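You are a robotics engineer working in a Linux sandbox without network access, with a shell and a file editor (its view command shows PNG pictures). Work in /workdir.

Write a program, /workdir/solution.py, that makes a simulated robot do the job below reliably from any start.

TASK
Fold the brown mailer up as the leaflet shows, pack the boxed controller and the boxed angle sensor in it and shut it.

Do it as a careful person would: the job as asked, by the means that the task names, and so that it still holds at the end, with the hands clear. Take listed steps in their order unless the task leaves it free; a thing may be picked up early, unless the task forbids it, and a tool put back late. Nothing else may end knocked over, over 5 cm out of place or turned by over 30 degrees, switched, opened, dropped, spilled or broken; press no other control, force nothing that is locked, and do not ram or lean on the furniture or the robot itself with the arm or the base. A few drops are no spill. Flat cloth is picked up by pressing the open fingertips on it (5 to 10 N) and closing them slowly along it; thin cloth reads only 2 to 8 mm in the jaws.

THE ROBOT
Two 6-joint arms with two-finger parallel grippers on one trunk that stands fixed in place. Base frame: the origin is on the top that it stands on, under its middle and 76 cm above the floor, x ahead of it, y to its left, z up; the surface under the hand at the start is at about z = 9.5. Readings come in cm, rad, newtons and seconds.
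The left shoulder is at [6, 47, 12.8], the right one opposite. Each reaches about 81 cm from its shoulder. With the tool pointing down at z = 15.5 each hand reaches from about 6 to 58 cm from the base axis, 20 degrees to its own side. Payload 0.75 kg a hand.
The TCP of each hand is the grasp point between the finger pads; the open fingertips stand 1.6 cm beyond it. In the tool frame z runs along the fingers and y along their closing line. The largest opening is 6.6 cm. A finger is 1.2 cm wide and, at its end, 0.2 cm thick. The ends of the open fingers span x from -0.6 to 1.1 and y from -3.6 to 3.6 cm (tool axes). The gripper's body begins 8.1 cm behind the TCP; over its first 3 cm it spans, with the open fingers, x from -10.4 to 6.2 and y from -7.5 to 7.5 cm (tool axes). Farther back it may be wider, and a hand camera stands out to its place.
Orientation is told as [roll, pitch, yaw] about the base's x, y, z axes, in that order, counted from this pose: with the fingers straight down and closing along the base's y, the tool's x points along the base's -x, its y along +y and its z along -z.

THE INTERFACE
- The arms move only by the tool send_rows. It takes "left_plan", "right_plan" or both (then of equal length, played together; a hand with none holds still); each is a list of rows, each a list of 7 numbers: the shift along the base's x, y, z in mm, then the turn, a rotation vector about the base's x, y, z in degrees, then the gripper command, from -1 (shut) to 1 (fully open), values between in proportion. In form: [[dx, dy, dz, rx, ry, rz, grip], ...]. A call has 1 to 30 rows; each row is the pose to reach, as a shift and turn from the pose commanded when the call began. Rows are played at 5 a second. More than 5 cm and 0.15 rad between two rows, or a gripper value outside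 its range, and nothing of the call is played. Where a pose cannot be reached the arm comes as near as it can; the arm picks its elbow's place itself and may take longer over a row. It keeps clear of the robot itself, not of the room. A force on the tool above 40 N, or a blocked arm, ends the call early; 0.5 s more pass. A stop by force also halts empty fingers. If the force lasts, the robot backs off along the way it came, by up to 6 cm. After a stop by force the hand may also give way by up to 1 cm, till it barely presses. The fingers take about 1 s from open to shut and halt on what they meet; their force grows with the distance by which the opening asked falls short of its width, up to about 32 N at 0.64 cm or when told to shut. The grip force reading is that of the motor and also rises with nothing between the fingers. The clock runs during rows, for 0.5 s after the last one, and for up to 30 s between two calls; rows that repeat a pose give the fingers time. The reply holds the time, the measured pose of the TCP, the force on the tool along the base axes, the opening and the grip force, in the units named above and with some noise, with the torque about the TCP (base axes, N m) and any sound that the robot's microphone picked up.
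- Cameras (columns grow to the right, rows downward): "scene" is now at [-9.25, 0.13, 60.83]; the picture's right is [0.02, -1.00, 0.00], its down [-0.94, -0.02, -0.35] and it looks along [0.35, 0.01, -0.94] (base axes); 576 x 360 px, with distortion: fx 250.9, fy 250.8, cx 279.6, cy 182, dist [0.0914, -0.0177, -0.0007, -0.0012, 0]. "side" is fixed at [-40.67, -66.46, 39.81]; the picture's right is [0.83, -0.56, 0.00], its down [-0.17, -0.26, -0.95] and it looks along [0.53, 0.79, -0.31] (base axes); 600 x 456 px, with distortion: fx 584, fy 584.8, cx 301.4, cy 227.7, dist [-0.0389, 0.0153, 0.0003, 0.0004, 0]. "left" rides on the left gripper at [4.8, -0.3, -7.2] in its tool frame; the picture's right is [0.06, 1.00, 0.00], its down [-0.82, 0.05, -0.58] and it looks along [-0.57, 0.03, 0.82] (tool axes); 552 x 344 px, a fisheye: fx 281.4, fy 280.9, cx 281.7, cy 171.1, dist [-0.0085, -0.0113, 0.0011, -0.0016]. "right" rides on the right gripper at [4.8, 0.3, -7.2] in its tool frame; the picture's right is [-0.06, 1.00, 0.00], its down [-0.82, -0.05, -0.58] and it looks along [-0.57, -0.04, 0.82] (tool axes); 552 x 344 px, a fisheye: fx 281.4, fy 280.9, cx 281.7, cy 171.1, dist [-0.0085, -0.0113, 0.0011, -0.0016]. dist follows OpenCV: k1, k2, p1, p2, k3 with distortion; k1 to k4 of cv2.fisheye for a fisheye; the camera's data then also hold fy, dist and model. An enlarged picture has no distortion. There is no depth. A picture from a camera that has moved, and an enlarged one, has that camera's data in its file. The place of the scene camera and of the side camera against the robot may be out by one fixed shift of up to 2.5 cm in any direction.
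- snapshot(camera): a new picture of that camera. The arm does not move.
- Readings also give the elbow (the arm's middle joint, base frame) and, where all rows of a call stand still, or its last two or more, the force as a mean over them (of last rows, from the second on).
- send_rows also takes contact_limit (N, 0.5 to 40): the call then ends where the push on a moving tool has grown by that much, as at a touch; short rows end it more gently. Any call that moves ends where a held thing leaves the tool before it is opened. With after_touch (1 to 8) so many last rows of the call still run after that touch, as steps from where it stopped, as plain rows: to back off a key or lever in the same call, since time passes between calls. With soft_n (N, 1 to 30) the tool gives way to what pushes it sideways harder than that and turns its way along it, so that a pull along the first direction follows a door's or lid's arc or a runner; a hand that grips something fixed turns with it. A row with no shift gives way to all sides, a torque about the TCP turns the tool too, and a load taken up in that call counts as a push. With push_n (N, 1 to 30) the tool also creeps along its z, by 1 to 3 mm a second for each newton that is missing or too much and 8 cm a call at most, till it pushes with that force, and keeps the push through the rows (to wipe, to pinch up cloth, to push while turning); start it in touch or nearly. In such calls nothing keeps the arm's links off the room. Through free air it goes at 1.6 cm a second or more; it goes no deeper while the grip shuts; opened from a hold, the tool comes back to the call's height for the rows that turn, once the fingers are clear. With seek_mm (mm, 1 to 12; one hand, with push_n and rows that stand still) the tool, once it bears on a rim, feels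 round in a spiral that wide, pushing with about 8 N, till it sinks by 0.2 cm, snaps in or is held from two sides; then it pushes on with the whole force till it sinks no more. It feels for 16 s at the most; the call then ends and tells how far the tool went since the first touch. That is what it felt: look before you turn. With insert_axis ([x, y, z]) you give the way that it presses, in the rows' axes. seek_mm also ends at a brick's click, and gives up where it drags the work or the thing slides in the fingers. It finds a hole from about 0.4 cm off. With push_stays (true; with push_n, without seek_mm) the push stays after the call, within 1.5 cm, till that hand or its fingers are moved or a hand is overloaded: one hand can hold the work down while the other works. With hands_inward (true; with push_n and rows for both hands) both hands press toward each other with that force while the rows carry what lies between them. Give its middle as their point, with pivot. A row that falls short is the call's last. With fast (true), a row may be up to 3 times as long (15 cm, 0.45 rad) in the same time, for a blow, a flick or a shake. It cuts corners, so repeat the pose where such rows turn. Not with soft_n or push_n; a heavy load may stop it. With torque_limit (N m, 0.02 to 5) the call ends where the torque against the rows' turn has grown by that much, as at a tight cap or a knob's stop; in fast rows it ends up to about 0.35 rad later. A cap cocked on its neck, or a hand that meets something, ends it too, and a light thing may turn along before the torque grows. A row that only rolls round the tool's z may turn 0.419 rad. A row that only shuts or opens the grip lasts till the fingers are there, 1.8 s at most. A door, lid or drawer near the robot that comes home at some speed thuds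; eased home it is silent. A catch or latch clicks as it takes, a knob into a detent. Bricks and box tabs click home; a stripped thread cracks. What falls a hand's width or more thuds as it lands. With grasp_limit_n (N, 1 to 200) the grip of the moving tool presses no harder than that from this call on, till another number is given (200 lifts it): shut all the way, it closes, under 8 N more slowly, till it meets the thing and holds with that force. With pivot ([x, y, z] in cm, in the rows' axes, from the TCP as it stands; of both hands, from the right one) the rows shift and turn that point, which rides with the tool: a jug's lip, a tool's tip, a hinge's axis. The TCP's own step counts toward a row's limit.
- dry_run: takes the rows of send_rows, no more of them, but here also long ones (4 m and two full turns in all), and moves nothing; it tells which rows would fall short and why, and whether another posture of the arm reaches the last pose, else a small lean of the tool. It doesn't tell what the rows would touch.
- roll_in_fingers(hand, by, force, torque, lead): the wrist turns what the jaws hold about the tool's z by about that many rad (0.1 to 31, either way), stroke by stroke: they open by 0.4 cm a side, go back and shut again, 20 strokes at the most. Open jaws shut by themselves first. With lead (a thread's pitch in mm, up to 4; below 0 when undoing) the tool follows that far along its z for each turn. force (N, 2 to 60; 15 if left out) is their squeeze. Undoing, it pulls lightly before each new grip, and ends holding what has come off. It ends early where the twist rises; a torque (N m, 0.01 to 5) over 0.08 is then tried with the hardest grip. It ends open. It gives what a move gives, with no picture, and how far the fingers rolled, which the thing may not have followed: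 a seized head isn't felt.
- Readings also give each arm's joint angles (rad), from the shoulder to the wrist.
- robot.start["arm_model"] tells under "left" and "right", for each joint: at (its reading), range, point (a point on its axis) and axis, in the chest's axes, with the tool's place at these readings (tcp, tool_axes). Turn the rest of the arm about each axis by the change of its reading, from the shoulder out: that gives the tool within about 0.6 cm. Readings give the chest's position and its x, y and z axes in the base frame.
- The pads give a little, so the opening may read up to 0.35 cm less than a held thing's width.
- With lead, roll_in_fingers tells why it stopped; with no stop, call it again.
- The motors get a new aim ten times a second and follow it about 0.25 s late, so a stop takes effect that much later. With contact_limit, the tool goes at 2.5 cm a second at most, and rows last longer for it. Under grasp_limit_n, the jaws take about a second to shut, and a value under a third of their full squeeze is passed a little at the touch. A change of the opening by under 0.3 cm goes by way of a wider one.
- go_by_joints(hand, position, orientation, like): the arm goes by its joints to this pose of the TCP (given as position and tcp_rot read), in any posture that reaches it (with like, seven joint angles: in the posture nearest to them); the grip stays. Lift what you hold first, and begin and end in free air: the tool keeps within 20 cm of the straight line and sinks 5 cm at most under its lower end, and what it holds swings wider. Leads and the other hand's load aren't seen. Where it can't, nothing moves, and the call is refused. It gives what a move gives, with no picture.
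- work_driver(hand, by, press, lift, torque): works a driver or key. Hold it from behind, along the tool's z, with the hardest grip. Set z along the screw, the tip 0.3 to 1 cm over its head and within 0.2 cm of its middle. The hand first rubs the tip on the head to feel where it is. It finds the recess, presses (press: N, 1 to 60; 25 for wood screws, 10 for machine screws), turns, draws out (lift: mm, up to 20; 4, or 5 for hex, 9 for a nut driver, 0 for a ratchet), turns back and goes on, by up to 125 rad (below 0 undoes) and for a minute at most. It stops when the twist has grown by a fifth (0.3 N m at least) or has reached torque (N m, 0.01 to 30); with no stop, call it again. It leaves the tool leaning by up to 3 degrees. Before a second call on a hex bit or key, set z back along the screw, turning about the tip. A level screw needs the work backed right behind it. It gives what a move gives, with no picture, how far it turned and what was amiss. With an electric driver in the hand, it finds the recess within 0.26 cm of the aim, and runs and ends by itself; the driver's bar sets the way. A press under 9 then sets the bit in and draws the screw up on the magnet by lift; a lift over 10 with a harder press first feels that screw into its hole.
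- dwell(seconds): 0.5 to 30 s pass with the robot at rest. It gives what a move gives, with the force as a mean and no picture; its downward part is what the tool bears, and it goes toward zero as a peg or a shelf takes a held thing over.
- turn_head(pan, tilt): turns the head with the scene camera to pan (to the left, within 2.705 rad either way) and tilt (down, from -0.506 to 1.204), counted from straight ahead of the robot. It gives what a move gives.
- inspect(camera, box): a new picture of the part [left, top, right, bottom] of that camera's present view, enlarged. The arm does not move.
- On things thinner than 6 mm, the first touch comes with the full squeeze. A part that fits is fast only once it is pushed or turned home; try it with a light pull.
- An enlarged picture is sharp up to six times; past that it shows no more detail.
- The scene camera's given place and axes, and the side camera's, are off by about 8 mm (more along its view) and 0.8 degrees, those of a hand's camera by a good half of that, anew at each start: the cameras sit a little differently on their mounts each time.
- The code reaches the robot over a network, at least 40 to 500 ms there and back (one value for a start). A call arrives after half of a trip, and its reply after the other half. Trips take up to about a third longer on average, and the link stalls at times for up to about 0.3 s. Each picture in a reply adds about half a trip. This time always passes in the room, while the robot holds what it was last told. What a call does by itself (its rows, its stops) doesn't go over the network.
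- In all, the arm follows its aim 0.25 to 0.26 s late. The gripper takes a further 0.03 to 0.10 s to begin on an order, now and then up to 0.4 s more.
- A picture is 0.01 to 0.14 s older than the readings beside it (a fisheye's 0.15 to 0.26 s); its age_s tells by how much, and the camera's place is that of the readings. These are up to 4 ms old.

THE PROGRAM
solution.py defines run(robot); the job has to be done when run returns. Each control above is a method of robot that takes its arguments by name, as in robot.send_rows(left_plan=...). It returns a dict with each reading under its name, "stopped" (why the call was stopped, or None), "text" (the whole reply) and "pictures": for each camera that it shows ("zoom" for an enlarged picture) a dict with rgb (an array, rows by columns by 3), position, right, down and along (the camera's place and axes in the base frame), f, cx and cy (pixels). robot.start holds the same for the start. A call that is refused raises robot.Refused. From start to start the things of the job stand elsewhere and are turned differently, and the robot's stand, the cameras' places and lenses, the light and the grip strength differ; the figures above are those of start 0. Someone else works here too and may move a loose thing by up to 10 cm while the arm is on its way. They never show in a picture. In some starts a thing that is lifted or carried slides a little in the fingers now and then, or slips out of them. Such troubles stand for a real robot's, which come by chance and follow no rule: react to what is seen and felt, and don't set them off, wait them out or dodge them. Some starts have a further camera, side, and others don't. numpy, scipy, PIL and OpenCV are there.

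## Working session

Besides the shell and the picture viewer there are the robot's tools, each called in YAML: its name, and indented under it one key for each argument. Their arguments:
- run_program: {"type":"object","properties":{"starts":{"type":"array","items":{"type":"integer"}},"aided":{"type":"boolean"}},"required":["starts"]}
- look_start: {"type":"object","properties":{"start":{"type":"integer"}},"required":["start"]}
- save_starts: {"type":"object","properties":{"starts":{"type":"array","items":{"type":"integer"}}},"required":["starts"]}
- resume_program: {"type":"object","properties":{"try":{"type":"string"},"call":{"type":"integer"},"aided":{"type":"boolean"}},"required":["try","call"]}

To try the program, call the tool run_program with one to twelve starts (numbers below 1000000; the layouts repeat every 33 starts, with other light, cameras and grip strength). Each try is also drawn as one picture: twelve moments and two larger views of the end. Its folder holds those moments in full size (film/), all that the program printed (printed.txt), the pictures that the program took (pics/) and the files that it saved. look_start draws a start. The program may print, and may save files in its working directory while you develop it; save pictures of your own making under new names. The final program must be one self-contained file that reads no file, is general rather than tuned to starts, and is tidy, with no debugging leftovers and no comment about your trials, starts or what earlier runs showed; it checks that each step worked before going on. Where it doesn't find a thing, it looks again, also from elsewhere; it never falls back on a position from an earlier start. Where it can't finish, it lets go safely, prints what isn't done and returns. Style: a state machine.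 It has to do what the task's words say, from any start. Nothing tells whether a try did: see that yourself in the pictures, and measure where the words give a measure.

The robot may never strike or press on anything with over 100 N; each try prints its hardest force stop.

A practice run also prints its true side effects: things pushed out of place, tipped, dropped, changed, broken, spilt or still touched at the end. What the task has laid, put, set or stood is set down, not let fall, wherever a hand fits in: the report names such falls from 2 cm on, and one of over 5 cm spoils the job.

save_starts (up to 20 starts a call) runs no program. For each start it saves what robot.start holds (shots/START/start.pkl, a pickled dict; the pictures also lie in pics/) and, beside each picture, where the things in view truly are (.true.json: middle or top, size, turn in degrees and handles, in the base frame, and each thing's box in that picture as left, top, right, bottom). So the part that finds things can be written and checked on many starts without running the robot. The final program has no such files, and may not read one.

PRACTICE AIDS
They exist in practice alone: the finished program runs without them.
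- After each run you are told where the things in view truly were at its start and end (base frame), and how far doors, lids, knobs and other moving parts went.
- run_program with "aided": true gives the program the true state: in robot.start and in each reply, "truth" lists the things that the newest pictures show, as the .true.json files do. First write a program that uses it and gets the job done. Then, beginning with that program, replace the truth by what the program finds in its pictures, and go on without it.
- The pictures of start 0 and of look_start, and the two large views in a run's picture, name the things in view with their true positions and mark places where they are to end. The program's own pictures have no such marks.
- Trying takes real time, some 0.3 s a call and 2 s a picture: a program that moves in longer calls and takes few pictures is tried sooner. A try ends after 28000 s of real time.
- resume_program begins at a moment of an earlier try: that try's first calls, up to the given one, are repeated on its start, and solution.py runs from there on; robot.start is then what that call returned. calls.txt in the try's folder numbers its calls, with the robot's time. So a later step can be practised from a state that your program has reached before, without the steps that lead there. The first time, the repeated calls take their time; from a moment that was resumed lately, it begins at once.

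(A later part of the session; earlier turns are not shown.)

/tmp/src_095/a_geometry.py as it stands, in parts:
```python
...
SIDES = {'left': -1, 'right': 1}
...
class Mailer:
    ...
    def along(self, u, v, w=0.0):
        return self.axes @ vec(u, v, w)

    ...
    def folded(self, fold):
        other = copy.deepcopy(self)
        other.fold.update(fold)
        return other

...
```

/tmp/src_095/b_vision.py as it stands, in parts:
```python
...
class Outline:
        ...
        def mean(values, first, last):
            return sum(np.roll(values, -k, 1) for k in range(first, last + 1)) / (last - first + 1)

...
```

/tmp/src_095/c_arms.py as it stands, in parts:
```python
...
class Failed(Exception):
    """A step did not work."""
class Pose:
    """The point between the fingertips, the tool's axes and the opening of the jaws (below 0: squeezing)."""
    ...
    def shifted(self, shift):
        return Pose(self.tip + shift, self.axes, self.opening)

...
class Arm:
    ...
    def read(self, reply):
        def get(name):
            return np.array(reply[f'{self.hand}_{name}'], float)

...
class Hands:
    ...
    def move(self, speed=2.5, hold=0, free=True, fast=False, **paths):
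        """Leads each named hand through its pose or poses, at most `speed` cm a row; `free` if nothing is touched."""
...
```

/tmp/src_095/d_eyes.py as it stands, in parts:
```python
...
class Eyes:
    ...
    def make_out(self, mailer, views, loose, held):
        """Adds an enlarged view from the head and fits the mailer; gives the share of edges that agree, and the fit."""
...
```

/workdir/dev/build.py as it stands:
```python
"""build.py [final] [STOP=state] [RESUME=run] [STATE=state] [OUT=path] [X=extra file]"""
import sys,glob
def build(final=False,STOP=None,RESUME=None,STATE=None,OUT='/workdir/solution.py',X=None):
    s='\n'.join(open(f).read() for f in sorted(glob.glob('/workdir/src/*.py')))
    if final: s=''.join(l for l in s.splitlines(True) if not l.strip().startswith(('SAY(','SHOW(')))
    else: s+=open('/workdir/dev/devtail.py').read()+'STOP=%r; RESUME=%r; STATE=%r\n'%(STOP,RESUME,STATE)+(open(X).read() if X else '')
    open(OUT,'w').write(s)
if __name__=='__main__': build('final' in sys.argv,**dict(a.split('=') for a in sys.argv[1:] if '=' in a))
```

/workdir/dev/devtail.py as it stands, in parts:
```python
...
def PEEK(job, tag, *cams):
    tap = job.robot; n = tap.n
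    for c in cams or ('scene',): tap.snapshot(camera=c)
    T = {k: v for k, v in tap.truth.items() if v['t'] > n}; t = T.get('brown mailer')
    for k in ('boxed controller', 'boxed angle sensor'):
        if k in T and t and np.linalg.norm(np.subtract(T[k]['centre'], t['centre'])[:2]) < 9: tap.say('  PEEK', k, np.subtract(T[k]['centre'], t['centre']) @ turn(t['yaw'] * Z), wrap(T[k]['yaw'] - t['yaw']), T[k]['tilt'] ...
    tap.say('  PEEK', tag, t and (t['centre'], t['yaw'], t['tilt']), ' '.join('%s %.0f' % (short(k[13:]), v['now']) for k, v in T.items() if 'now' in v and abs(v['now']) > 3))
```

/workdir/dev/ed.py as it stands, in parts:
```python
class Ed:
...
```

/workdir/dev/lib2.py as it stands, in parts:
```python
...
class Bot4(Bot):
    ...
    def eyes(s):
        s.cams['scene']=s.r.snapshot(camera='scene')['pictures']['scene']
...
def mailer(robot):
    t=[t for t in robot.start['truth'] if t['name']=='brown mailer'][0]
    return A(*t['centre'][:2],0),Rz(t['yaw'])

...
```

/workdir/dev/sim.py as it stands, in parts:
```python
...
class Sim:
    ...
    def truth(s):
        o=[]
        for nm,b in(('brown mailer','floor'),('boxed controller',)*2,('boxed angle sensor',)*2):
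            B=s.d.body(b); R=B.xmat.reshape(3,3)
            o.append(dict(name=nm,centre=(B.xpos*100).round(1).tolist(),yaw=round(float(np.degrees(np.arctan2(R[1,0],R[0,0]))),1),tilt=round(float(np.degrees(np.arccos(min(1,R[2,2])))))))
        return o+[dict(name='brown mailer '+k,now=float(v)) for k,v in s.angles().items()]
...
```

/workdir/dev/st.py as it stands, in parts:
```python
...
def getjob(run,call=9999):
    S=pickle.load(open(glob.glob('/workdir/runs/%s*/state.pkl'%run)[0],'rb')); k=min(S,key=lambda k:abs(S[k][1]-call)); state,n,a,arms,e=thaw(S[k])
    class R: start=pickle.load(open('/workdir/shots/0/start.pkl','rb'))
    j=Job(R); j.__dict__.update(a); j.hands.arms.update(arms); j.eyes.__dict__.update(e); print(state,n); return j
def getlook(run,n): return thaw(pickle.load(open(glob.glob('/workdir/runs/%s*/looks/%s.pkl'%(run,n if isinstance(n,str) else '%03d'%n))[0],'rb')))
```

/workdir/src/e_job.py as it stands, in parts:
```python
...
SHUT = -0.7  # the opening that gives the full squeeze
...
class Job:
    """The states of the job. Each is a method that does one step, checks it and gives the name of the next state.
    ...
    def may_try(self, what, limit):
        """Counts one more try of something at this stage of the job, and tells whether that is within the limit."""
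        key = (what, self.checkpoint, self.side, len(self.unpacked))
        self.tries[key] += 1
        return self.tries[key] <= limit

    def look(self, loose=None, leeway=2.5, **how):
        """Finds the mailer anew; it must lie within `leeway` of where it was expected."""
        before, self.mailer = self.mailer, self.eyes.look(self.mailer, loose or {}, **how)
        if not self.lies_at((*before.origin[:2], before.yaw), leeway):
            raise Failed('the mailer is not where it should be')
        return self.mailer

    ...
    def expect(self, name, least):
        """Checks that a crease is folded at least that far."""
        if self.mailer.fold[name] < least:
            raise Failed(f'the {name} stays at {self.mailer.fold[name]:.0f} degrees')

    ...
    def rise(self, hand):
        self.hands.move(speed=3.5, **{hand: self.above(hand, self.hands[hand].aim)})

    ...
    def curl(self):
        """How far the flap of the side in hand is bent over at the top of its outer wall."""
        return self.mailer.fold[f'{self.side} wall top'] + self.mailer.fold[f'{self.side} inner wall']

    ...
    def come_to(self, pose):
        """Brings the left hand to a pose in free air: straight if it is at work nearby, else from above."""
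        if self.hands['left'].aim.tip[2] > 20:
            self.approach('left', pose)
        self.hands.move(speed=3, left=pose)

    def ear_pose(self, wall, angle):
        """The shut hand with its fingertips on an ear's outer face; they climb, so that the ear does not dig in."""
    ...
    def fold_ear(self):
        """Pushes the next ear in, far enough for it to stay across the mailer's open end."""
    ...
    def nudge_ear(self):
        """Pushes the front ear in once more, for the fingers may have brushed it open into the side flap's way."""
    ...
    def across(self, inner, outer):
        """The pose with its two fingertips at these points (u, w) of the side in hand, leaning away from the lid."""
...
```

run_program:
  starts: [222,107]
  aided: true

```text
start 222: the program ran to its end; ended at 487 s after 238 calls; force stops 1, the hardest at 40 N; side effects: none; picture: runs/099_start222/film.png
truly, at the start (base frame, cm): brown mailer middle [7.1, 28.1, 0.1], turned -103.0 degrees; boxed controller middle [14.3, -19.5, 1.4], turned 169.0 degrees; brown mailer inside top [7.4, 28.0, 0.3], turned -103.0 degrees; boxed angle sensor middle [15.9, -10.9, 1.4], turned 169.0 degrees; black sensor wire middle [46.6, -41.9, 15.7]; white sensor cable middle [36.1, -39.7, 11.2]; yellow motor wire middle [43.8, -37.4, 12.4]; white motor wire middle [43.4, -36.7, 12.9]; long rod middle [46.8, -42.4, 32.3], turned to 97.0 degrees (shut 0.0, open 97.0); motor rig middle [45.3, -26.4, 20.3], turned -90.0 degrees; black test lead middle [31.9, -34.3, 11.1]; wire-frame motor driver middle [42.6, -31.3, 11.4], turned -90.0 degrees; black crocodile clip middle [36.7, -29.5, 12.6], turned -90.0 degrees; black crocodile clip middle [39.6, -27.1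, 13.3], turned -90.0 degrees; mailer leaflet middle [48.4, 43.1, 13.3], turned -92.0 degrees; yellow pointer middle [38.7, -24.0, 14.1], turned to 97.0 degrees (shut 0.0, open 140.0)
truly, at the end (base frame, cm): brown mailer middle [10.2, 10.5, 0.1], turned 153.0 degrees; boxed controller middle [14.3, -19.5, 1.4], turned 169.0 degrees; brown mailer inside top [10.0, 10.1, 0.3], turned 153.0 degrees; boxed angle sensor middle [15.9, -10.9, 1.4], turned 169.0 degrees; brown mailer tuck flap middle [7.0, 4.3, 18.5], turned to 0.6 degrees (shut 90.0, open 0.0); brown mailer right lid wing middle [-1.1, 9.4, 11.1], turned to 0.4 degrees (shut 90.0, open 0.0); brown mailer lid middle [7.4, 5.0, 11.1], turned to -0.0 degrees (shut 90.0, open 0.0); brown mailer right wall top middle [3.1, 14.1, 6.4], turned to 91.5 degrees (shut 90.0, open 0.0); red motor switch middle [28.8, -11.0, 11.8], turned to 12.0 degrees (shut -12.0, open 12.0); black switch box middle [28.8, -11.0, 10.5], turned -90.0 degrees; brown mailer left lid wing middle [15.9, 0.7, 11.1], turned to 1.2 degrees (shut 90.0, open 0.0); brown mailer right front ear middle [4.4, 16.7, 3.2], turned to 89.4 degrees (shut 90.0, open 0.0); red supply lead middle [30.0, -25.0, 10.1]; brown mailer right inner wall middle [3.4, 13.9, 3.3], turned to 87.9 degrees (shut 90.0, open 0.0); brown mailer right outer wall middle [2.8, 14.2, 3.3], turned to 89.5 degrees (shut 90.0, open 0.0); brown mailer right back ear middle [1.7, 11.3, 3.3], turned to 89.4 degrees (shut 90.0, open 0.0)
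truly, parts that move: long rod turns from 0 (shut) to 97 (open) degrees: 97 at the start, 97 to 97 on the way, 97 at the end; yellow pointer turns from 0 (shut) to 140 (open) degrees: 97 at the start, 97 to 97 on the way, 97 at the end; red motor switch turns from -12 (shut) to 12 (open) degrees: 12 at the start, 12 to 12 on the way, 12 at the end; brown mailer back wall turns from 90 (shut) to 0 (open) degrees: -0 at the start, -0 to 157.5 on the way, 83.6 at the end; brown mailer left back ear turns from 90 (shut) to 0 (open) degrees: 0 at the start, -49.2 to 155.7 on the way, 89.4 at the end; brown mailer lid turns from 90 (shut) to 0 (open) degrees: -0 at the start, -1.1 to 9.7 on the way, -0 at the end; brown mailer left lid wing turns from 90 (shut) to 0 (open) degrees: 0 at the start, 0 to 1.4 on the way, 1.2 at the end; brown mailer left outer wall turns from 90 (shut) to 0 (open) degrees: -0 at the start, -0 to 91.5 on the way, 89.5 at the end
bring_to_edge: the move was stopped: stopped in row 8 (left hand): the force on the tool passed its limit at 40 N (the readings are from after the stop); the commanded pose is now the measured one

start 107: the program ran to its end; ended at 494 s after 229 calls; force stops 0; side effects: none; picture: runs/099_start107/film.png
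truly, at the start (base frame, cm): brown mailer middle [6.8, 16.0, 0.1], turned -124.0 degrees; boxed controller middle [11.3, -20.4, 1.4], turned 13.0 degrees; brown mailer inside top [7.1, 15.7, 0.3], turned -124.0 degrees; boxed angle sensor middle [13.2, -28.9, 1.4], turned 13.0 degrees; red crocodile clip middle [40.9, -7.8, 20.3], turned -85.0 degrees; red battery lead middle [34.3, -5.0, 12.0]; red motor switch middle [28.8, -21.0, 11.8], turned to 12.0 degrees (shut -12.0, open 12.0); black switch box middle [28.8, -21.0, 10.5], turned -90.0 degrees; black battery lead middle [40.1, -22.7, 13.5]; lead battery middle [44.3, -8.1, 14.9], turned -85.0 degrees; loose-ended white wire middle [40.4, -27.4, 12.0]; grey usb plug middle [47.6, -19.4, 11.7], turned 75.0 degrees; thin red wire middle [42.2, -27.9, 11.8]; blue controller board middle [46.9, -24.5, 14.4], turned 57.0 degrees; yellow lamp wire middle [49.4, -21.8, 13.5]; long blue wire middle [43.6, -30.7, 12.2]
truly, at the end (base frame, cm): brown mailer middle [10.6, 9.8, 0.1], turned 152.0 degrees; boxed controller middle [11.3, -20.4, 1.4], turned 13.0 degrees; brown mailer inside top [10.4, 9.5, 0.3], turned 152.0 degrees; boxed angle sensor middle [13.2, -28.9, 1.4], turned 13.0 degrees; brown mailer tuck flap middle [7.4, 3.9, 18.5], turned to 0.6 degrees (shut 90.0, open 0.0); brown mailer right lid wing middle [-0.6, 9.1, 11.1], turned to 0.5 degrees (shut 90.0, open 0.0); red motor switch middle [28.8, -21.0, 11.8], turned to 12.0 degrees (shut -12.0, open 12.0); black switch box middle [28.8, -21.0, 10.5], turned -90.0 degrees; brown mailer lid middle [7.8, 4.6, 11.1], turned to -0.1 degrees (shut 90.0, open 0.0); brown mailer right wall top middle [3.6, 13.6, 6.4], turned to 92.6 degrees (shut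 90.0, open 0.0); brown mailer left lid wing middle [16.2, 0.1, 11.1], turned to 1.2 degrees (shut 90.0, open 0.0); brown mailer right front ear middle [4.9, 16.1, 3.2], turned to 89.4 degrees (shut 90.0, open 0.0); brown mailer right inner wall middle [3.9, 13.4, 3.3], turned to 86.8 degrees (shut 90.0, open 0.0); brown mailer right outer wall middle [3.3, 13.7, 3.3], turned to 89.5 degrees (shut 90.0, open 0.0); brown mailer right back ear middle [2.1, 10.9, 3.3], turned to 89.4 degrees (shut 90.0, open 0.0); brown mailer front wall middle [12.9, 14.3, 3.2], turned to 87.3 degrees (shut 90.0, open 0.0)
truly, parts that move: red motor switch turns from -12 (shut) to 12 (open) degrees: 12 at the start, 12 to 12 on the way, 12 at the end; brown mailer left lid wing turns from 90 (shut) to 0 (open) degrees: 0 at the start, 0 to 1.5 on the way, 1.2 at the end; brown mailer lid turns from 90 (shut) to 0 (open) degrees: -0 at the start, -1.4 to 9.5 on the way, -0.1 at the end; brown mailer tuck flap turns from 90 (shut) to 0 (open) degrees: -0 at the start, -0 to 3.8 on the way, 0.6 at the end; brown mailer left back ear turns from 90 (shut) to 0 (open) degrees: 0 at the start, -45.2 to 157 on the way, 89.8 at the end; brown mailer left inner wall turns from 90 (shut) to 0 (open) degrees: -0 at the start, -0 to 110.5 on the way, 92.4 at the end; brown mailer left wall top turns from 90 (shut) to 0 (open) degrees: -0 at the start, -0.5 to 93.4 on the way, 86.9 at the end; brown mailer left outer wall turns from 90 (shut) to 0 (open) degrees: -0 at the start, -0.1 to 91.2 on the way, 89.5 at the end
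```

```bash
cd /workdir && for s in 222 107; do echo == $s; grep -v TEXT runs/099_start$s/log.txt | grep -B3 -A7 "STATE nudge_ear" | grep -v "STATE\| up \|--" | sed 's/at \[.*yaw [-0-9.]* //; s/LFE 90.*LIW [0-9/]*//' | cut -c1-170; done; grep -n "PEEK" src/*.py
```

```text
== 222
265 #123   ear l tip [ 5.26 21.76  1.81] err [ 0.07 -0.13  0.  ] rot [ 0.01 -0.16  0.01] F [-1.7 -2.6 -1.4] w 0.0
268 #126   look 381 0.94 err [0.53 0.02 0.  ] -0.3 tilt 0 FW 80/80 BW 76/77 LFE 82/81 LBE 80/80 RBE -26/-25
275 #128   nudged l tip [ 1.95 16.91  2.82] err [-0.05  0.03 -0.08] rot [ 0.19  0.1  -0.08] F [-2.9 -2.3 -1.4] w 0.0
277 #131   PEEK nudged ([8.6, 16.9, 0.1], -13.0, 0) BW 77 LBE 80 RBE -25 FW 80 LFE 81
296 #141   look 461 0.92 err [0.62 0.08 0.  ] -0.1 tilt 0 FW 81/81 BW 77/78 LFE 82 LBE 80 LOW 44/43 RBE -24/-18
420 #199   ear l tip [ 3.31 10.05  1.74] err [-0.15 -0.11 -0.06] rot [0.07 0.31 0.15] F [1.2 3.8 2.2] w 0.0
424 #202   look 239 0.86 err [ 0.65  0.15 -0.59] -0.1 tilt 2 FW 86/87 BW 83  RFE 82/81 RBE 82/86
430 #204   nudged l tip [ 4.37 16.03  2.78] err [-0.06 -0.   -0.12] rot [ 0.02 -0.    0.06] F [-3.  -1.9 -2.1] w 0.0
431 #207   PEEK nudged ([9.1, 11.0, 0.8], 152.0, 2) LBE 89 LOW 90 RBE 86 FW 87 RFE 81 LWT 89 LIW 91
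449 #217   look 361 0.90 err [ 0.45  0.1  -0.1 ] -0.6 tilt 1 FW 87/87 BW 83/83  RFE 82 RBE 82 ROW 43
== 107
262 #114   ear l tip [ 5.42 21.74  1.69] err [ 0.09 -0.05 -0.11] rot [ 0.16  0.09 -0.07] F [-2.2 -3.1 -0.8] w 0.0
266 #117   look 368 0.94 err [-0.22  0.15  0.  ] -0.6 tilt 0 FW 81/80 BW 75/76 LFE 82/81 LBE 83/81 RBE -24/-23
272 #119   nudged l tip [ 2.26 16.82  2.79] err [ 0.11  0.1  -0.11] rot [ 0.11 -0.19  0.02] F [-3.2 -3.3 -1.1] w 0.0
274 #122   PEEK nudged ([9.6, 16.8, 0.1], -12.0, 0) LBE 81 LFE 81 FW 80 BW 76 RBE -23
294 #132   look 457 0.89 err [-0.24  0.16  0.01] -0.0 tilt 0 FW 81/81 BW 76/77 LFE 82 LBE 83 LOW 44/43 RBE -21/-17
422 #190   ear l tip [4.43 9.64 1.82] err [0.06 0.02 0.02] rot [0.16 0.18 0.24] F [0.9 3.3 2.2] w 0.0
425 #193   look 262 0.97 err [-0.26  0.21 -0.4 ] -0.4 tilt 2 FW 88/89 BW 85  RFE 82/81 RBE 82/83
432 #195   nudged l tip [ 5.24 15.5   2.93] err [-0.    0.08  0.03] rot [ 0.02 -0.16  0.08] F [-1.9 -2.6 -1.5] w 0.0
434 #198   PEEK nudged ([10.7, 10.4, 0.6], 152.0, 2) LIW 91 LWT 90 LOW 90 LBE 89 LFE 89 FW 89 RFE 81 RBE 83
452 #208   look 345 0.89 err [-0.25  0.18 -0.2 ] -0.9 tilt 1 FW 88/88 BW 85/84  RFE 82 RBE 82 ROW 42
src/e_job.py:534:        PEEK(self, 'nudged', 'scene', 'left')
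```

```bash
cd /workdir && cat > /tmp/x_brush.py <<'EOF'
def brush(self):
    axes = self.across((0, 1), (1, 1)).axes
    at = lambda u, v, w: Pose(self.mailer.at(u, v, w), axes, SHUT)
    self.rise('left'); self.come_to(at(6.3, -1.6, 9))
    self.hands.move(speed=1, free=False, left=[at(6.3, -1.6, 3.6), at(9, -1.8, 3.6), at(10.6, -3, 3.6), at(11.2, -4.6, 3.6), at(11.2,-5.6,3.6)])
    PEEK(self, 'pulled', 'scene', 'left')
    self.hands.move(speed=1, free=False, left=[at(11.2, -4.6, 3.6), at(10.6, -3, 3.6), at(9, -1.8, 3.6), at(7.5, -1.6, 3.6), at(7.5, -1.6, 9)])
    self.rise('left')
    PEEK(self, 'brushed', 'scene', 'left')
    return 'raise_side'
Job.brush = brush
EOF
python3 dev/build.py STOP=turn_to_pack RESUME=099_start107@193 STATE=brush X=/tmp/x_brush.py && sed -n '191,195p' runs/099_start107/calls.txt
```

```text
191 425.3 s send_rows
192 425.4 s snapshot
193 425.7 s inspect
194 429.4 s send_rows
195 431.9 s send_rows
```

resume_program:
  try: "099_start107"
  call: 193
  aided: true

```text
start 107: the program ran to its end; ended at 502 s after 44 calls; force stops 0; side effects: none; picture: runs/100_start107/film.png
truly, at the start (base frame, cm): brown mailer middle [6.8, 16.0, 0.1], turned -124.0 degrees; boxed controller middle [11.3, -20.4, 1.4], turned 13.0 degrees; brown mailer inside top [7.1, 15.7, 0.3], turned -124.0 degrees; boxed angle sensor middle [13.2, -28.9, 1.4], turned 13.0 degrees; red crocodile clip middle [40.9, -7.8, 20.3], turned -85.0 degrees; red battery lead middle [34.3, -5.0, 12.0]; red motor switch middle [28.8, -21.0, 11.8], turned to 12.0 degrees (shut -12.0, open 12.0); black switch box middle [28.8, -21.0, 10.5], turned -90.0 degrees; black battery lead middle [40.1, -22.7, 13.5]; lead battery middle [44.3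, -8.1, 14.9], turned -85.0 degrees; loose-ended white wire middle [40.4, -27.4, 12.0]; grey usb plug middle [47.6, -19.4, 11.7], turned 75.0 degrees; thin red wire middle [42.2, -27.9, 11.8]; blue controller board middle [46.9, -24.5, 14.4], turned 57.0 degrees; yellow lamp wire middle [49.4, -21.8, 13.5]; long blue wire middle [43.6, -30.7, 12.2]
truly, at the end (base frame, cm): brown mailer middle [10.5, 10.2, 0.1], turned 152.0 degrees; boxed controller middle [11.3, -20.4, 1.4], turned 13.0 degrees; brown mailer inside top [10.3, 9.8, 0.3], turned 152.0 degrees; boxed angle sensor middle [13.2, -28.9, 1.4], turned 13.0 degrees; brown mailer tuck flap middle [7.3, 4.1, 18.5], turned to 0.7 degrees (shut 90.0, open 0.0); brown mailer right lid wing middle [-0.8, 9.3, 11.1], turned to 0.4 degrees (shut 90.0, open 0.0); red motor switch middle [28.8, -21.0, 11.8], turned to 12.0 degrees (shut -12.0, open 12.0); black switch box middle [28.8, -21.0, 10.5], turned -90.0 degrees; brown mailer lid middle [7.6, 4.8, 11.1], turned to 0.1 degrees (shut 90.0, open 0.0); brown mailer right wall top middle [3.4, 13.9, 6.4], turned to 91.6 degrees (shut 90.0, open 0.0); brown mailer left lid wing middle [16.1, 0.4, 11.1], turned to 1.2 degrees (shut 90.0, open 0.0); brown mailer right inner wall middle [3.7, 13.7, 3.3], turned to 87.7 degrees (shut 90.0, open 0.0); brown mailer right outer wall middle [3.2, 14.0, 3.3], turned to 89.5 degrees (shut 90.0, open 0.0); brown mailer right front ear middle [4.5, 20.1, 3.0], turned to -20.5 degrees (shut 90.0, open 0.0); brown mailer right back ear middle [2.0, 11.2, 3.3], turned to 89.3 degrees (shut 90.0, open 0.0); brown mailer front wall middle [13.0, 14.9, 3.2], turned to 82.0 degrees (shut 90.0, open 0.0)
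truly, parts that move: red motor switch turns from -12 (shut) to 12 (open) degrees: 12 at the start, 12 to 12 on the way, 12 at the end; brown mailer left lid wing turns from 90 (shut) to 0 (open) degrees: 0 at the start, 0 to 1.4 on the way, 1.2 at the end; brown mailer lid turns from 90 (shut) to 0 (open) degrees: -0 at the start, -1.7 to 9.7 on the way, 0.1 at the end; brown mailer tuck flap turns from 90 (shut) to 0 (open) degrees: -0 at the start, -0 to 3.8 on the way, 0.7 at the end; brown mailer left back ear turns from 90 (shut) to 0 (open) degrees: 0 at the start, -48 to 155.6 on the way, 89.9 at the end; brown mailer left inner wall turns from 90 (shut) to 0 (open) degrees: -0 at the start, -0 to 104.2 on the way, 93.9 at the end; brown mailer left wall top turns from 90 (shut) to 0 (open) degrees: -0 at the start, -0.5 to 94.8 on the way, 85.4 at the end; brown mailer left outer wall turns from 90 (shut) to 0 (open) degrees: -0 at the start, -0.1 to 90.8 on the way, 89.5 at the end
```

```bash
cd /workdir && grep -v TEXT runs/100_start107/log.txt | grep -v " up r\|hold\|dragged\|pressed" | sed 's/at \[.*yaw [-0-9.]* //; s/LFE 90.*LIW [0-9/]*//' | cut -c1-170 | head -60
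```

```text
422 #193 resumed 425.3 brush
425 #193 STATE brush
437 #200   PEEK pulled ([10.5, 10.5, 0.2], 150.0, 0) LWT 90  LOW 90 LBE 90 RBE 83 FW 83 RFE -34
443 #204   PEEK brushed ([10.7, 10.4, 0.3], 151.0, 1) LWT 89  LOW 90 LBE 90 RBE 83 FW 83 BW 84
443 #204 STATE raise_side
462 #213   up l tip [ 7.04 11.67 13.24] err [-0.24 -0.15  0.07] rot [-0.34  0.66 -0.26] F [-0.9  0.7  0.5] w 6.61
465 #216   look 336 0.91 err [-0.27  0.12 -0.  ] -0.1 tilt 0 FW 83/83 BW 84/84  RFE 82 RBE 82 ROW 43
465 #216 STATE straighten_back
465 #216 STATE roll_side
491 #227 STATE lock_side
492 #228   squeezed l tip [ 3.43 14.17  3.  ] err [ 0.2  -0.1   0.07] rot [-0.11 -0.44  0.03] F [ 1.3 -2.5  1.7] w 0.71
506 #236 STATE check_side
506 #237   look 210 0.99 err [-0.39  0.16  0.  ] -0.1 tilt 0 FW 81/82 BW 84  RFE 90/-20 RBE 90/89 ROW 90/90 RWT 90/92 RIW 90/88
506 #237 END turn_to_pack cpu 113
```

```bash
cd /workdir && cat > /tmp/x_brush.py <<'EOF'
def pull(self, u):
    axes = self.across((0, 1), (1, 1)).axes
    at = lambda u, v, w: Pose(self.mailer.at(u, v, w), axes, SHUT)
    self.rise('left'); self.come_to(at(6.3, -1.8, 9))
    self.hands.move(speed=1, free=False, hold=1, left=[at(6.3, -1.8, 3.6), at(u, -1.8, 3.6)])
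    PEEK(self, 'pulled %s' % u, 'scene', 'left')
    self.hands.move(speed=1, free=False, left=[at(7, -1.8, 3.6), at(7, -1.8, 9)])
    PEEK(self, 'released', 'scene', 'left')
    self.rise('left')
def brush(self):
    for u in (9.3, 10.2):
        pull(self, u)
        self.nudge_ear()
    return 'done'
Job.brush = brush
EOF
python3 dev/build.py STOP=turn_to_pack RESUME=099_start107@193 STATE=brush X=/tmp/x_brush.py
```

```text
(no output)
```

resume_program:
  try: "099_start107"
  call: 193
  aided: true

```text
start 107: the program ran to its end; ended at 593 s after 93 calls; force stops 1, the hardest at 40 N; side effects: none; picture: runs/101_start107/film.png
truly, at the start (base frame, cm): brown mailer middle [6.8, 16.0, 0.1], turned -124.0 degrees; boxed controller middle [11.3, -20.4, 1.4], turned 13.0 degrees; brown mailer inside top [7.1, 15.7, 0.3], turned -124.0 degrees; boxed angle sensor middle [13.2, -28.9, 1.4], turned 13.0 degrees; red crocodile clip middle [40.9, -7.8, 20.3], turned -85.0 degrees; red battery lead middle [34.3, -5.0, 12.0]; red motor switch middle [28.8, -21.0, 11.8], turned to 12.0 degrees (shut -12.0, open 12.0); black switch box middle [28.8, -21.0, 10.5], turned -90.0 degrees; black battery lead middle [40.1, -22.7, 13.5]; lead battery middle [44.3, -8.1, 14.9], turned -85.0 degrees; loose-ended white wire middle [40.4, -27.4, 12.0]; grey usb plug middle [47.6, -19.4, 11.7], turned 75.0 degrees; thin red wire middle [42.2, -27.9, 11.8]; blue controller board middle [46.9, -24.5, 14.4], turned 57.0 degrees; yellow lamp wire middle [49.4, -21.8, 13.5]; long blue wire middle [43.6, -30.7, 12.2]
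truly, at the end (base frame, cm): brown mailer middle [10.6, 9.8, 0.1], turned 152.0 degrees; boxed controller middle [11.3, -20.4, 1.4], turned 13.0 degrees; brown mailer inside top [10.4, 9.5, 0.3], turned 152.0 degrees; boxed angle sensor middle [13.2, -28.9, 1.4], turned 13.0 degrees; brown mailer tuck flap middle [7.4, 3.8, 18.5], turned to 0.6 degrees (shut 90.0, open 0.0); brown mailer right lid wing middle [-0.6, 9.0, 11.1], turned to 0.4 degrees (shut 90.0, open 0.0); red motor switch middle [28.8, -21.0, 11.8], turned to 12.0 degrees (shut -12.0, open 12.0); brown mailer lid middle [7.7, 4.5, 11.1], turned to 0.1 degrees (shut 90.0, open 0.0); black switch box middle [28.8, -21.0, 10.5], turned -90.0 degrees; brown mailer right wall top middle [3.6, 13.6, 6.4], turned to 86.0 degrees (shut 90.0, open 0.0); brown mailer left lid wing middle [16.1, 0.0, 11.1], turned to 1.1 degrees (shut 90.0, open 0.0); brown mailer right front ear middle [5.0, 16.1, 3.2], turned to 89.4 degrees (shut 90.0, open 0.0); brown mailer right inner wall middle [3.9, 13.5, 3.4], turned to 93.3 degrees (shut 90.0, open 0.0); brown mailer right outer wall middle [3.4, 13.7, 3.3], turned to 89.5 degrees (shut 90.0, open 0.0); brown mailer right back ear middle [2.2, 10.9, 3.3], turned to 89.4 degrees (shut 90.0, open 0.0); brown mailer front wall middle [13.0, 14.2, 3.2], turned to 88.1 degrees (shut 90.0, open 0.0)
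truly, parts that move: red motor switch turns from -12 (shut) to 12 (open) degrees: 12 at the start, 12 to 12 on the way, 12 at the end; brown mailer left wall top turns from 90 (shut) to 0 (open) degrees: 89 at the start, 89 to 91 on the way, 89.4 at the end; brown mailer left inner wall turns from 90 (shut) to 0 (open) degrees: 91.4 at the start, 89.3 to 91.5 on the way, 90 at the end; brown mailer left outer wall turns from 90 (shut) to 0 (open) degrees: 89.8 at the start, 89.5 to 90.4 on the way, 89.5 at the end; brown mailer right wall top turns from 90 (shut) to 0 (open) degrees: 0.1 at the start, 0.1 to 93 on the way, 86 at the end; brown mailer right inner wall turns from 90 (shut) to 0 (open) degrees: 0 at the start, 0 to 110.6 on the way, 93.3 at the end; brown mailer left back ear turns from 90 (shut) to 0 (open) degrees: 89.4 at the start, 89.4 to 90 on the way, 89.4 at the end; brown mailer right outer wall turns from 90 (shut) to 0 (open) degrees: 1.5 at the start, 0 to 90.4 on the way, 89.5 at the end
brush: the move was stopped: stopped in row 8 (left hand): the force on the tool passed its limit at 40 N (the readings are from after the stop) (hand on the other arm); the commanded pose is now the measured one
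```

```bash
cd /workdir && grep "PEEK\|EXC\|FAIL" runs/101_start107/log.txt | cut -c1-150
```

```text
436 #200   PEEK pulled 9.3 ([10.4, 10.2, 0.1], 152.0, 0) LWT 90 LIW 91 LOW 90 LBE 90 RBE 83 FW 89 RFE 19
439 #203   PEEK released ([10.5, 10.3, 0.3], 152.0, 1) LWT 89 LIW 91 LOW 90 LBE 90 RBE 83 FW 88 RFE 14 BW 84 LFE 90
452 #211   PEEK nudged ([10.6, 10.4, 0.4], 152.0, 2) LWT 89 LIW 91 LOW 90 LBE 89 RBE 83 FW 88 RFE 14 LFE 89
462 #216 FAILED brush the move was stopped: stopped in row 8 (left hand): the force on the tool passed its limit at 40 N (the readings are from after 
537 #255   PEEK nudged ([10.6, 10.3, 0.1], 152.0, 0) LWT 91 LIW 90 LOW 90 LBE 90 RBE 89 FW 88 RFE 82 BW 84
```

```bash
cd /workdir && cat > /tmp/x_brush.py <<'EOF'
def ear_now(self): return self.robot.truth['brown mailer right front ear']['now']
def pull(self, to):
    axes = self.across((0, 1), (1, 0.6)).axes
    at = lambda u, v, w: Pose(self.mailer.at(u, v, w), axes, SHUT)
    self.rise('left'); self.come_to(at(6.3, -1.0, 9))
    for u in np.arange(7.2, 10, 0.25):
        self.hands.move(speed=1, free=False, hold=1, left=[at(6.3, -1.0, 3.6), at(u, -1.0, 3.6)])
        PEEK(self, 'pulled %.2f' % u); a = ear_now(self)
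        if a < to: break
    self.hands.move(speed=1, free=False, left=[at(6.3, -1.0, 3.6), at(6.3, -1.0, 9)])
    PEEK(self, 'released')
    self.rise('left')
def brush(self):
    pull(self, 61)
    self.nudge_ear()
    away = self.mailer.along(4.5, 0, 2.5)
    for end in (125, 140, 155):
        self.hands.move(speed=1.2, free=False, hold=1, left=[self.ear_pose('front', 40).shifted(away)] + [self.ear_pose('front', a) for a in np.linspace(40, end, 9)])
        PEEK(self, 'at %d' % end)
        self.hands.move(speed=1.2, free=False, left=[self.ear_pose('front', a) for a in np.linspace(end, 60, 6)] + [self.ear_pose('front', 60).shifted(away)])
        PEEK(self, 'after %d' % end)
    return 'done'
Job.brush = brush
EOF
python3 dev/build.py STOP=recover RESUME=099_start107@193 STATE=brush X=/tmp/x_brush.py
```

```text
(no output)
```

resume_program:
  try: "099_start107"
  call: 193
  aided: true

```text
start 107: the program ran to its end; ended at 468 s after 28 calls; force stops 0; side effects: mailer left side is still touched; mailer left inner is still touched; picture: runs/102_start107/film.png
truly, at the start (base frame, cm): brown mailer middle [6.8, 16.0, 0.1], turned -124.0 degrees; boxed controller middle [11.3, -20.4, 1.4], turned 13.0 degrees; brown mailer inside top [7.1, 15.7, 0.3], turned -124.0 degrees; boxed angle sensor middle [13.2, -28.9, 1.4], turned 13.0 degrees; red crocodile clip middle [40.9, -7.8, 20.3], turned -85.0 degrees; red battery lead middle [34.3, -5.0, 12.0]; red motor switch middle [28.8, -21.0, 11.8], turned to 12.0 degrees (shut -12.0, open 12.0); black switch box middle [28.8, -21.0, 10.5], turned -90.0 degrees; black battery lead middle [40.1, -22.7, 13.5]; lead battery middle [44.3, -8.1, 14.9], turned -85.0 degrees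; loose-ended white wire middle [40.4, -27.4, 12.0]; grey usb plug middle [47.6, -19.4, 11.7], turned 75.0 degrees; thin red wire middle [42.2, -27.9, 11.8]; blue controller board middle [46.9, -24.5, 14.4], turned 57.0 degrees; yellow lamp wire middle [49.4, -21.8, 13.5]; long blue wire middle [43.6, -30.7, 12.2]
truly, at the end (base frame, cm): brown mailer middle [10.8, 10.5, 0.7], turned 151.0 degrees; boxed controller middle [11.3, -20.4, 1.4], turned 13.0 degrees; brown mailer inside top [10.6, 10.2, 0.8], turned 151.0 degrees; boxed angle sensor middle [13.2, -28.9, 1.4], turned 13.0 degrees; brown mailer left wall top middle [17.5, 6.8, 7.2], turned to 88.9 degrees (shut 90.0, open 0.0); brown mailer left inner wall middle [17.4, 6.9, 4.2], turned to 91.6 degrees (shut 90.0, open 0.0); brown mailer left outer wall middle [17.9, 6.6, 4.1], turned to 89.6 degrees (shut 90.0, open 0.0); brown mailer right wall top middle [-2.2, 17.7, 0.3], turned to 0.1 degrees (shut 90.0, open 0.0); brown mailer right inner wall middle [-5.1, 19.3, 0.2], turned to 0.0 degrees (shut 90.0, open 0.0); brown mailer left back ear middle [16.1, 4.0, 4.1], turned to 89.4 degrees (shut 90.0, open 0.0); brown mailer right front ear middle [4.1, 19.4, 3.3], turned to 10.6 degrees (shut 90.0, open 0.0); brown mailer right outer wall middle [0.8, 16.0, 0.3], turned to 0.9 degrees (shut 90.0, open 0.0); brown mailer front wall middle [13.0, 14.9, 3.8], turned to 88.5 degrees (shut 90.0, open 0.0); brown mailer right back ear middle [2.0, 11.8, 3.5], turned to 82.9 degrees (shut 90.0, open 0.0); brown mailer left lid wing middle [15.8, 0.7, 11.9], turned to 1.2 degrees (shut 90.0, open 0.0); brown mailer back wall middle [8.1, 6.0, 3.7], turned to 83.6 degrees (shut 90.0, open 0.0)
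truly, parts that move: red motor switch turns from -12 (shut) to 12 (open) degrees: 12 at the start, 12 to 12 on the way, 12 at the end; brown mailer left wall top turns from 90 (shut) to 0 (open) degrees: 89 at the start, 88.9 to 89 on the way, 88.9 at the end; brown mailer left inner wall turns from 90 (shut) to 0 (open) degrees: 91.4 at the start, 91.4 to 91.6 on the way, 91.6 at the end; brown mailer left outer wall turns from 90 (shut) to 0 (open) degrees: 89.8 at the start, 89.6 to 89.8 on the way, 89.6 at the end; brown mailer right wall top turns from 90 (shut) to 0 (open) degrees: 0.1 at the start, 0.1 to 0.1 on the way, 0.1 at the end; brown mailer right inner wall turns from 90 (shut) to 0 (open) degrees: 0 at the start, 0 to 0 on the way, 0 at the end; brown mailer left back ear turns from 90 (shut) to 0 (open) degrees: 89.4 at the start, 89.4 to 89.4 on the way, 89.4 at the end; brown mailer right outer wall turns from 90 (shut) to 0 (open) degrees: 1.5 at the start, 0.9 to 1.7 on the way, 0.9 at the end
```

```bash
cd /workdir && grep "PEEK\|EXC\|FAIL" runs/102_start107/log.txt | sed 's/ L[A-Z]* [0-9]*//g' | cut -c1-120
```

```text
435 #199   PEEK pulled 7.20 ([10.7, 10.4, 0.4], 152.0, 2) RBE 83 FW 89 RFE 17 BW 84
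438 #201   PEEK released ([10.7, 10.4, 0.5], 152.0, 2) RBE 83 FW 89 RFE 17 BW 84
450 #209   PEEK nudged ([10.7, 10.4, 0.6], 152.0, 2) RBE 83 FW 89 RFE 15
454 #211   PEEK at 125 ([10.7, 10.5, 0.6], 151.0, 2) RBE 83 FW 89 RFE 14 BW 84
457 #213   PEEK after 125 ([10.7, 10.5, 0.6], 151.0, 2) RBE 83 FW 89 RFE 14 BW 84
461 #215   PEEK at 140 ([10.8, 10.5, 0.6], 151.0, 2) RBE 83 FW 89 RFE 9 BW 84
465 #217   PEEK after 140 ([10.8, 10.5, 0.6], 151.0, 2) RBE 83 FW 88 RFE 14 BW 84
468 #219   PEEK at 155 ([10.8, 10.5, 0.7], 151.0, 2) RBE 83 FW 88 BW 84
472 #221   PEEK after 155 ([10.8, 10.5, 0.7], 151.0, 2) RBE 83 FW 88 RFE 11 BW 84
```

```bash
cd /workdir && python3 - <<'EOF'
s=open('/tmp/x_brush.py').read()
s=s.replace("""    pull(self, 61)
""","""    PEEK(self, 'at resume')
    self.ears = ['front']
    while self.ears: self.fold_ear()
    PEEK(self, 'folded')
    pull(self, 55)
""").replace("np.arange(7.2, 10, 0.25)","np.arange(8.0, 11, 0.4)")
open('/tmp/x_brush.py','w').write(s)
EOF
python3 dev/build.py STOP=recover RESUME=099_start107@193 STATE=brush X=/tmp/x_brush.py
```

```text
(no output)
```

resume_program:
  try: "099_start107"
  call: 193
  aided: true

```text
start 107: the program ran to its end; ended at 483 s after 36 calls; force stops 0; side effects: mailer left side is still touched; mailer left inner is still touched; picture: runs/103_start107/film.png
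truly, at the start (base frame, cm): brown mailer middle [6.8, 16.0, 0.1], turned -124.0 degrees; boxed controller middle [11.3, -20.4, 1.4], turned 13.0 degrees; brown mailer inside top [7.1, 15.7, 0.3], turned -124.0 degrees; boxed angle sensor middle [13.2, -28.9, 1.4], turned 13.0 degrees; red crocodile clip middle [40.9, -7.8, 20.3], turned -85.0 degrees; red battery lead middle [34.3, -5.0, 12.0]; red motor switch middle [28.8, -21.0, 11.8], turned to 12.0 degrees (shut -12.0, open 12.0); black switch box middle [28.8, -21.0, 10.5], turned -90.0 degrees; black battery lead middle [40.1, -22.7, 13.5]; lead battery middle [44.3, -8.1, 14.9], turned -85.0 degrees; loose-ended white wire middle [40.4, -27.4, 12.0]; grey usb plug middle [47.6, -19.4, 11.7], turned 75.0 degrees; thin red wire middle [42.2, -27.9, 11.8]; blue controller board middle [46.9, -24.5, 14.4], turned 57.0 degrees; yellow lamp wire middle [49.4, -21.8, 13.5]; long blue wire middle [43.6, -30.7, 12.2]
truly, at the end (base frame, cm): brown mailer middle [10.8, 10.5, 0.7], turned 151.0 degrees; boxed controller middle [11.3, -20.4, 1.4], turned 13.0 degrees; brown mailer inside top [10.6, 10.1, 0.9], turned 151.0 degrees; boxed angle sensor middle [13.2, -28.9, 1.4], turned 13.0 degrees; brown mailer left wall top middle [17.5, 6.8, 7.3], turned to 88.6 degrees (shut 90.0, open 0.0); brown mailer left inner wall middle [17.4, 6.9, 4.2], turned to 91.9 degrees (shut 90.0, open 0.0); brown mailer left outer wall middle [17.9, 6.6, 4.2], turned to 89.6 degrees (shut 90.0, open 0.0); brown mailer right wall top middle [-2.2, 17.6, 0.3], turned to 0.2 degrees (shut 90.0, open 0.0); brown mailer right inner wall middle [-5.1, 19.2, 0.2], turned to 0.1 degrees (shut 90.0, open 0.0); brown mailer left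 back ear middle [16.1, 4.0, 4.2], turned to 89.4 degrees (shut 90.0, open 0.0); brown mailer right outer wall middle [0.8, 15.9, 0.4], turned to 0.7 degrees (shut 90.0, open 0.0); brown mailer right front ear middle [4.8, 17.0, 3.5], turned to 82.4 degrees (shut 90.0, open 0.0); brown mailer front wall middle [13.0, 14.9, 3.8], turned to 88.3 degrees (shut 90.0, open 0.0); brown mailer right back ear middle [2.0, 11.7, 3.6], turned to 82.9 degrees (shut 90.0, open 0.0); brown mailer left lid wing middle [15.8, 0.8, 12.0], turned to 1.2 degrees (shut 90.0, open 0.0); brown mailer back wall middle [8.1, 6.0, 3.8], turned to 83.5 degrees (shut 90.0, open 0.0)
truly, parts that move: red motor switch turns from -12 (shut) to 12 (open) degrees: 12 at the start, 12 to 12 on the way, 12 at the end; brown mailer left wall top turns from 90 (shut) to 0 (open) degrees: 89 at the start, 88.5 to 89 on the way, 88.6 at the end; brown mailer left inner wall turns from 90 (shut) to 0 (open) degrees: 91.4 at the start, 91.4 to 92 on the way, 91.9 at the end; brown mailer left outer wall turns from 90 (shut) to 0 (open) degrees: 89.8 at the start, 89.6 to 89.8 on the way, 89.6 at the end; brown mailer right wall top turns from 90 (shut) to 0 (open) degrees: 0.1 at the start, 0.1 to 0.2 on the way, 0.2 at the end; brown mailer right inner wall turns from 90 (shut) to 0 (open) degrees: 0 at the start, 0 to 0.1 on the way, 0.1 at the end; brown mailer left back ear turns from 90 (shut) to 0 (open) degrees: 89.4 at the start, 89.4 to 89.4 on the way, 89.4 at the end; brown mailer right outer wall turns from 90 (shut) to 0 (open) degrees: 1.5 at the start, 0.7 to 2.5 on the way, 0.7 at the end
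```

```bash
cd /workdir && grep "PEEK\|EXC\|FAIL" runs/103_start107/log.txt | sed 's/ L[A-Z]* [0-9]*//g' | cut -c1-120
```

```text
425 #194   PEEK at resume ([10.8, 10.3, 0.4], 152.0, 2) RBE 83 FW 89 RFE 19
437 #201   PEEK folded ([10.8, 10.4, 0.5], 151.0, 2) RBE 83 FW 89 RFE 82
450 #207   PEEK pulled 8.00 ([10.8, 10.4, 0.5], 151.0, 3) RBE 83 FW 89 RFE 37
452 #209   PEEK released ([10.9, 10.5, 0.5], 151.0, 2) RBE 83 FW 88 RFE 63 BW 84
464 #217   PEEK nudged ([10.8, 10.5, 0.6], 151.0, 2) RBE 83 FW 88 RFE 81
469 #219   PEEK at 125 ([10.8, 10.5, 0.7], 151.0, 2) RBE 83 FW 88 RFE 119 BW 84
472 #221   PEEK after 125 ([10.8, 10.5, 0.7], 151.0, 2) RBE 83 FW 88 RFE 81 BW 84
476 #223   PEEK at 140 ([10.8, 10.5, 0.7], 151.0, 2) RBE 83 FW 88 RFE 134 BW 84
479 #225   PEEK after 140 ([10.8, 10.5, 0.7], 151.0, 2) RBE 83 FW 88 RFE 81 BW 84
483 #227   PEEK at 155 ([10.8, 10.5, 0.7], 151.0, 2) RBE 83 FW 88 RFE 148 BW 84
486 #229   PEEK after 155 ([10.8, 10.5, 0.7], 151.0, 2) RBE 83 FW 88 RFE 82 BW 84
```

```bash
cd /workdir && python3 - <<'EOF'
import sys
sys.path.insert(0,'dev')
from ed import Ed
e=Ed('src/e_job.py')
e("        PEEK(self, 'nudged', 'scene', 'left')\n","")
e("        self.ears = []\n","")
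e("""        self.ears = ['front', 'back']
        return 'fold_ear' if self.curl() < 18 else 'nudge_ear'
""","""        return 'fold_ear' if self.open_ears() and self.curl() < 18 else 'nudge_ear'
""")
e("""    def hold_for_side(self):
""","""    def ears(self):
        return [f'{self.side} front ear', f'{self.side} back ear']

    def open_ears(self):
        return [name for name in self.ears() if self.mailer.fold[name] < 62]

    def hold_for_side(self):
""")
e("""        arm, wall = self.hands['left'], self.ears[0]
        name, away = f'{self.side} {wall} ear', self.mailer.along(SIDES[self.side] * 4.5, 0, 2.5)
""","""        arm, name = self.hands['left'], self.open_ears()[0]
        if not self.may_try('ear', 9):
            raise Failed(f'the {name} does not stay folded')
        wall, away = name.split()[1], self.mailer.along(SIDES[self.side] * 4.5, 0, 2.5)
""")
e("""        self.look({name: 20, f'{wall} wall': 5}, hands=['left'])
        if (not missed and self.mailer.fold[name] > 62) or not self.may_try('ear', 4):
            self.ears.pop(0)
        return 'fold_ear' if self.ears else 'nudge_ear'
""","""        self.look({**dict.fromkeys(self.ears(), 10), name: 20, f'{wall} wall': 5}, hands=['left'])
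        if missed:
            self.mailer.fold[name] = min(self.mailer.fold[name], 60)
        return 'fold_ear' if self.open_ears() else 'nudge_ear'
""")
e("""        \"\"\"Sees that the side wall stands and that its tab has clicked, and goes on to the next side.\"\"\"
        self.look({f'{self.side} outer wall': 10, 'front wall': 9, 'back wall': 9})
        self.expect(f'{self.side} outer wall', 78)
""","""        \"\"\"Sees that the side wall stands, that it holds both ears and that its tab has clicked.\"\"\"
        wall = f'{self.side} outer wall'
        self.look({**dict.fromkeys([wall] + self.ears(), 10), 'front wall': 9, 'back wall': 9})
        self.expect(wall, 78)
        for ear in self.ears():
            self.expect(ear, 45)
        self.mailer = self.mailer.folded(dict.fromkeys(self.ears(), 90))
""")
EOF
cat > /tmp/hyp2.py <<'EOF'
exec(open('/workdir/dev/st.py').read())
from multiprocessing import Pool
j=getjob('097',201)
def one(a):
    run,n,s,st=a; L=getlook(run,n); views=L['views']; j.eyes.close=lambda p:views[-1]
    E=[f'{s} front ear',f'{s} back ear']; loose={**dict.fromkeys(E,10),**L['args'][0]}
    t=time.time(); share,r=j.eyes.make_out(L['prior'],views[:-1],loose,False); t=time.time()-t
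    tr=[L['truth'].get('brown mailer '+e,{}).get('now') for e in E]
    return st,s,run,n,[r.fold[e] for e in E],[L['found'].fold[e] for e in E],tr,t
jobs=[]
for d in sorted(sum((glob.glob('/workdir/runs/%s*'%r) for r in ('079','088','089','097','099','100')),[])):
    st=None; side='right' if '/100_' in d else 'left'
    for l in open(d+'/log.txt'):
        w=l.split()
        if w[2]=='STATE':
            if st=='check_side' and w[3]=='turn_to_side': side='right'
            st=w[3]; first=True
        if w[2]=='look' and st in('fold_ear','check_side') and first: first=False; jobs.append((d.split('/')[-1],int(w[1][1:]),side,st))
with Pool(4) as p: R=p.map(one,jobs)
print(len(R),'looks, mean time %.1f'%np.mean([r[-1] for r in R]))
for st,s,run,n,new,old,tr,t in R:
    if max(abs(a-b) for a,b in zip(new,old))>9 or any((a<62)!=(b<62) for a,b in zip(new,old)): print(st,s,run,n,np.round(new),np.round(old),tr)
print('check_side min',sorted(round(min(r[4])) for r in R if r[0]=='check_side')[:6])
EOF
OMP_NUM_THREADS=1 python3 /tmp/hyp2.py
```

```text
raise_side 201
243 looks, mean time 7.0
check_side right 100_start107 237 [-22.  90.] [90. 90.] [-20.5, 89.3]
check_side min [-22, 90, 90, 90, 90, 90]
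```

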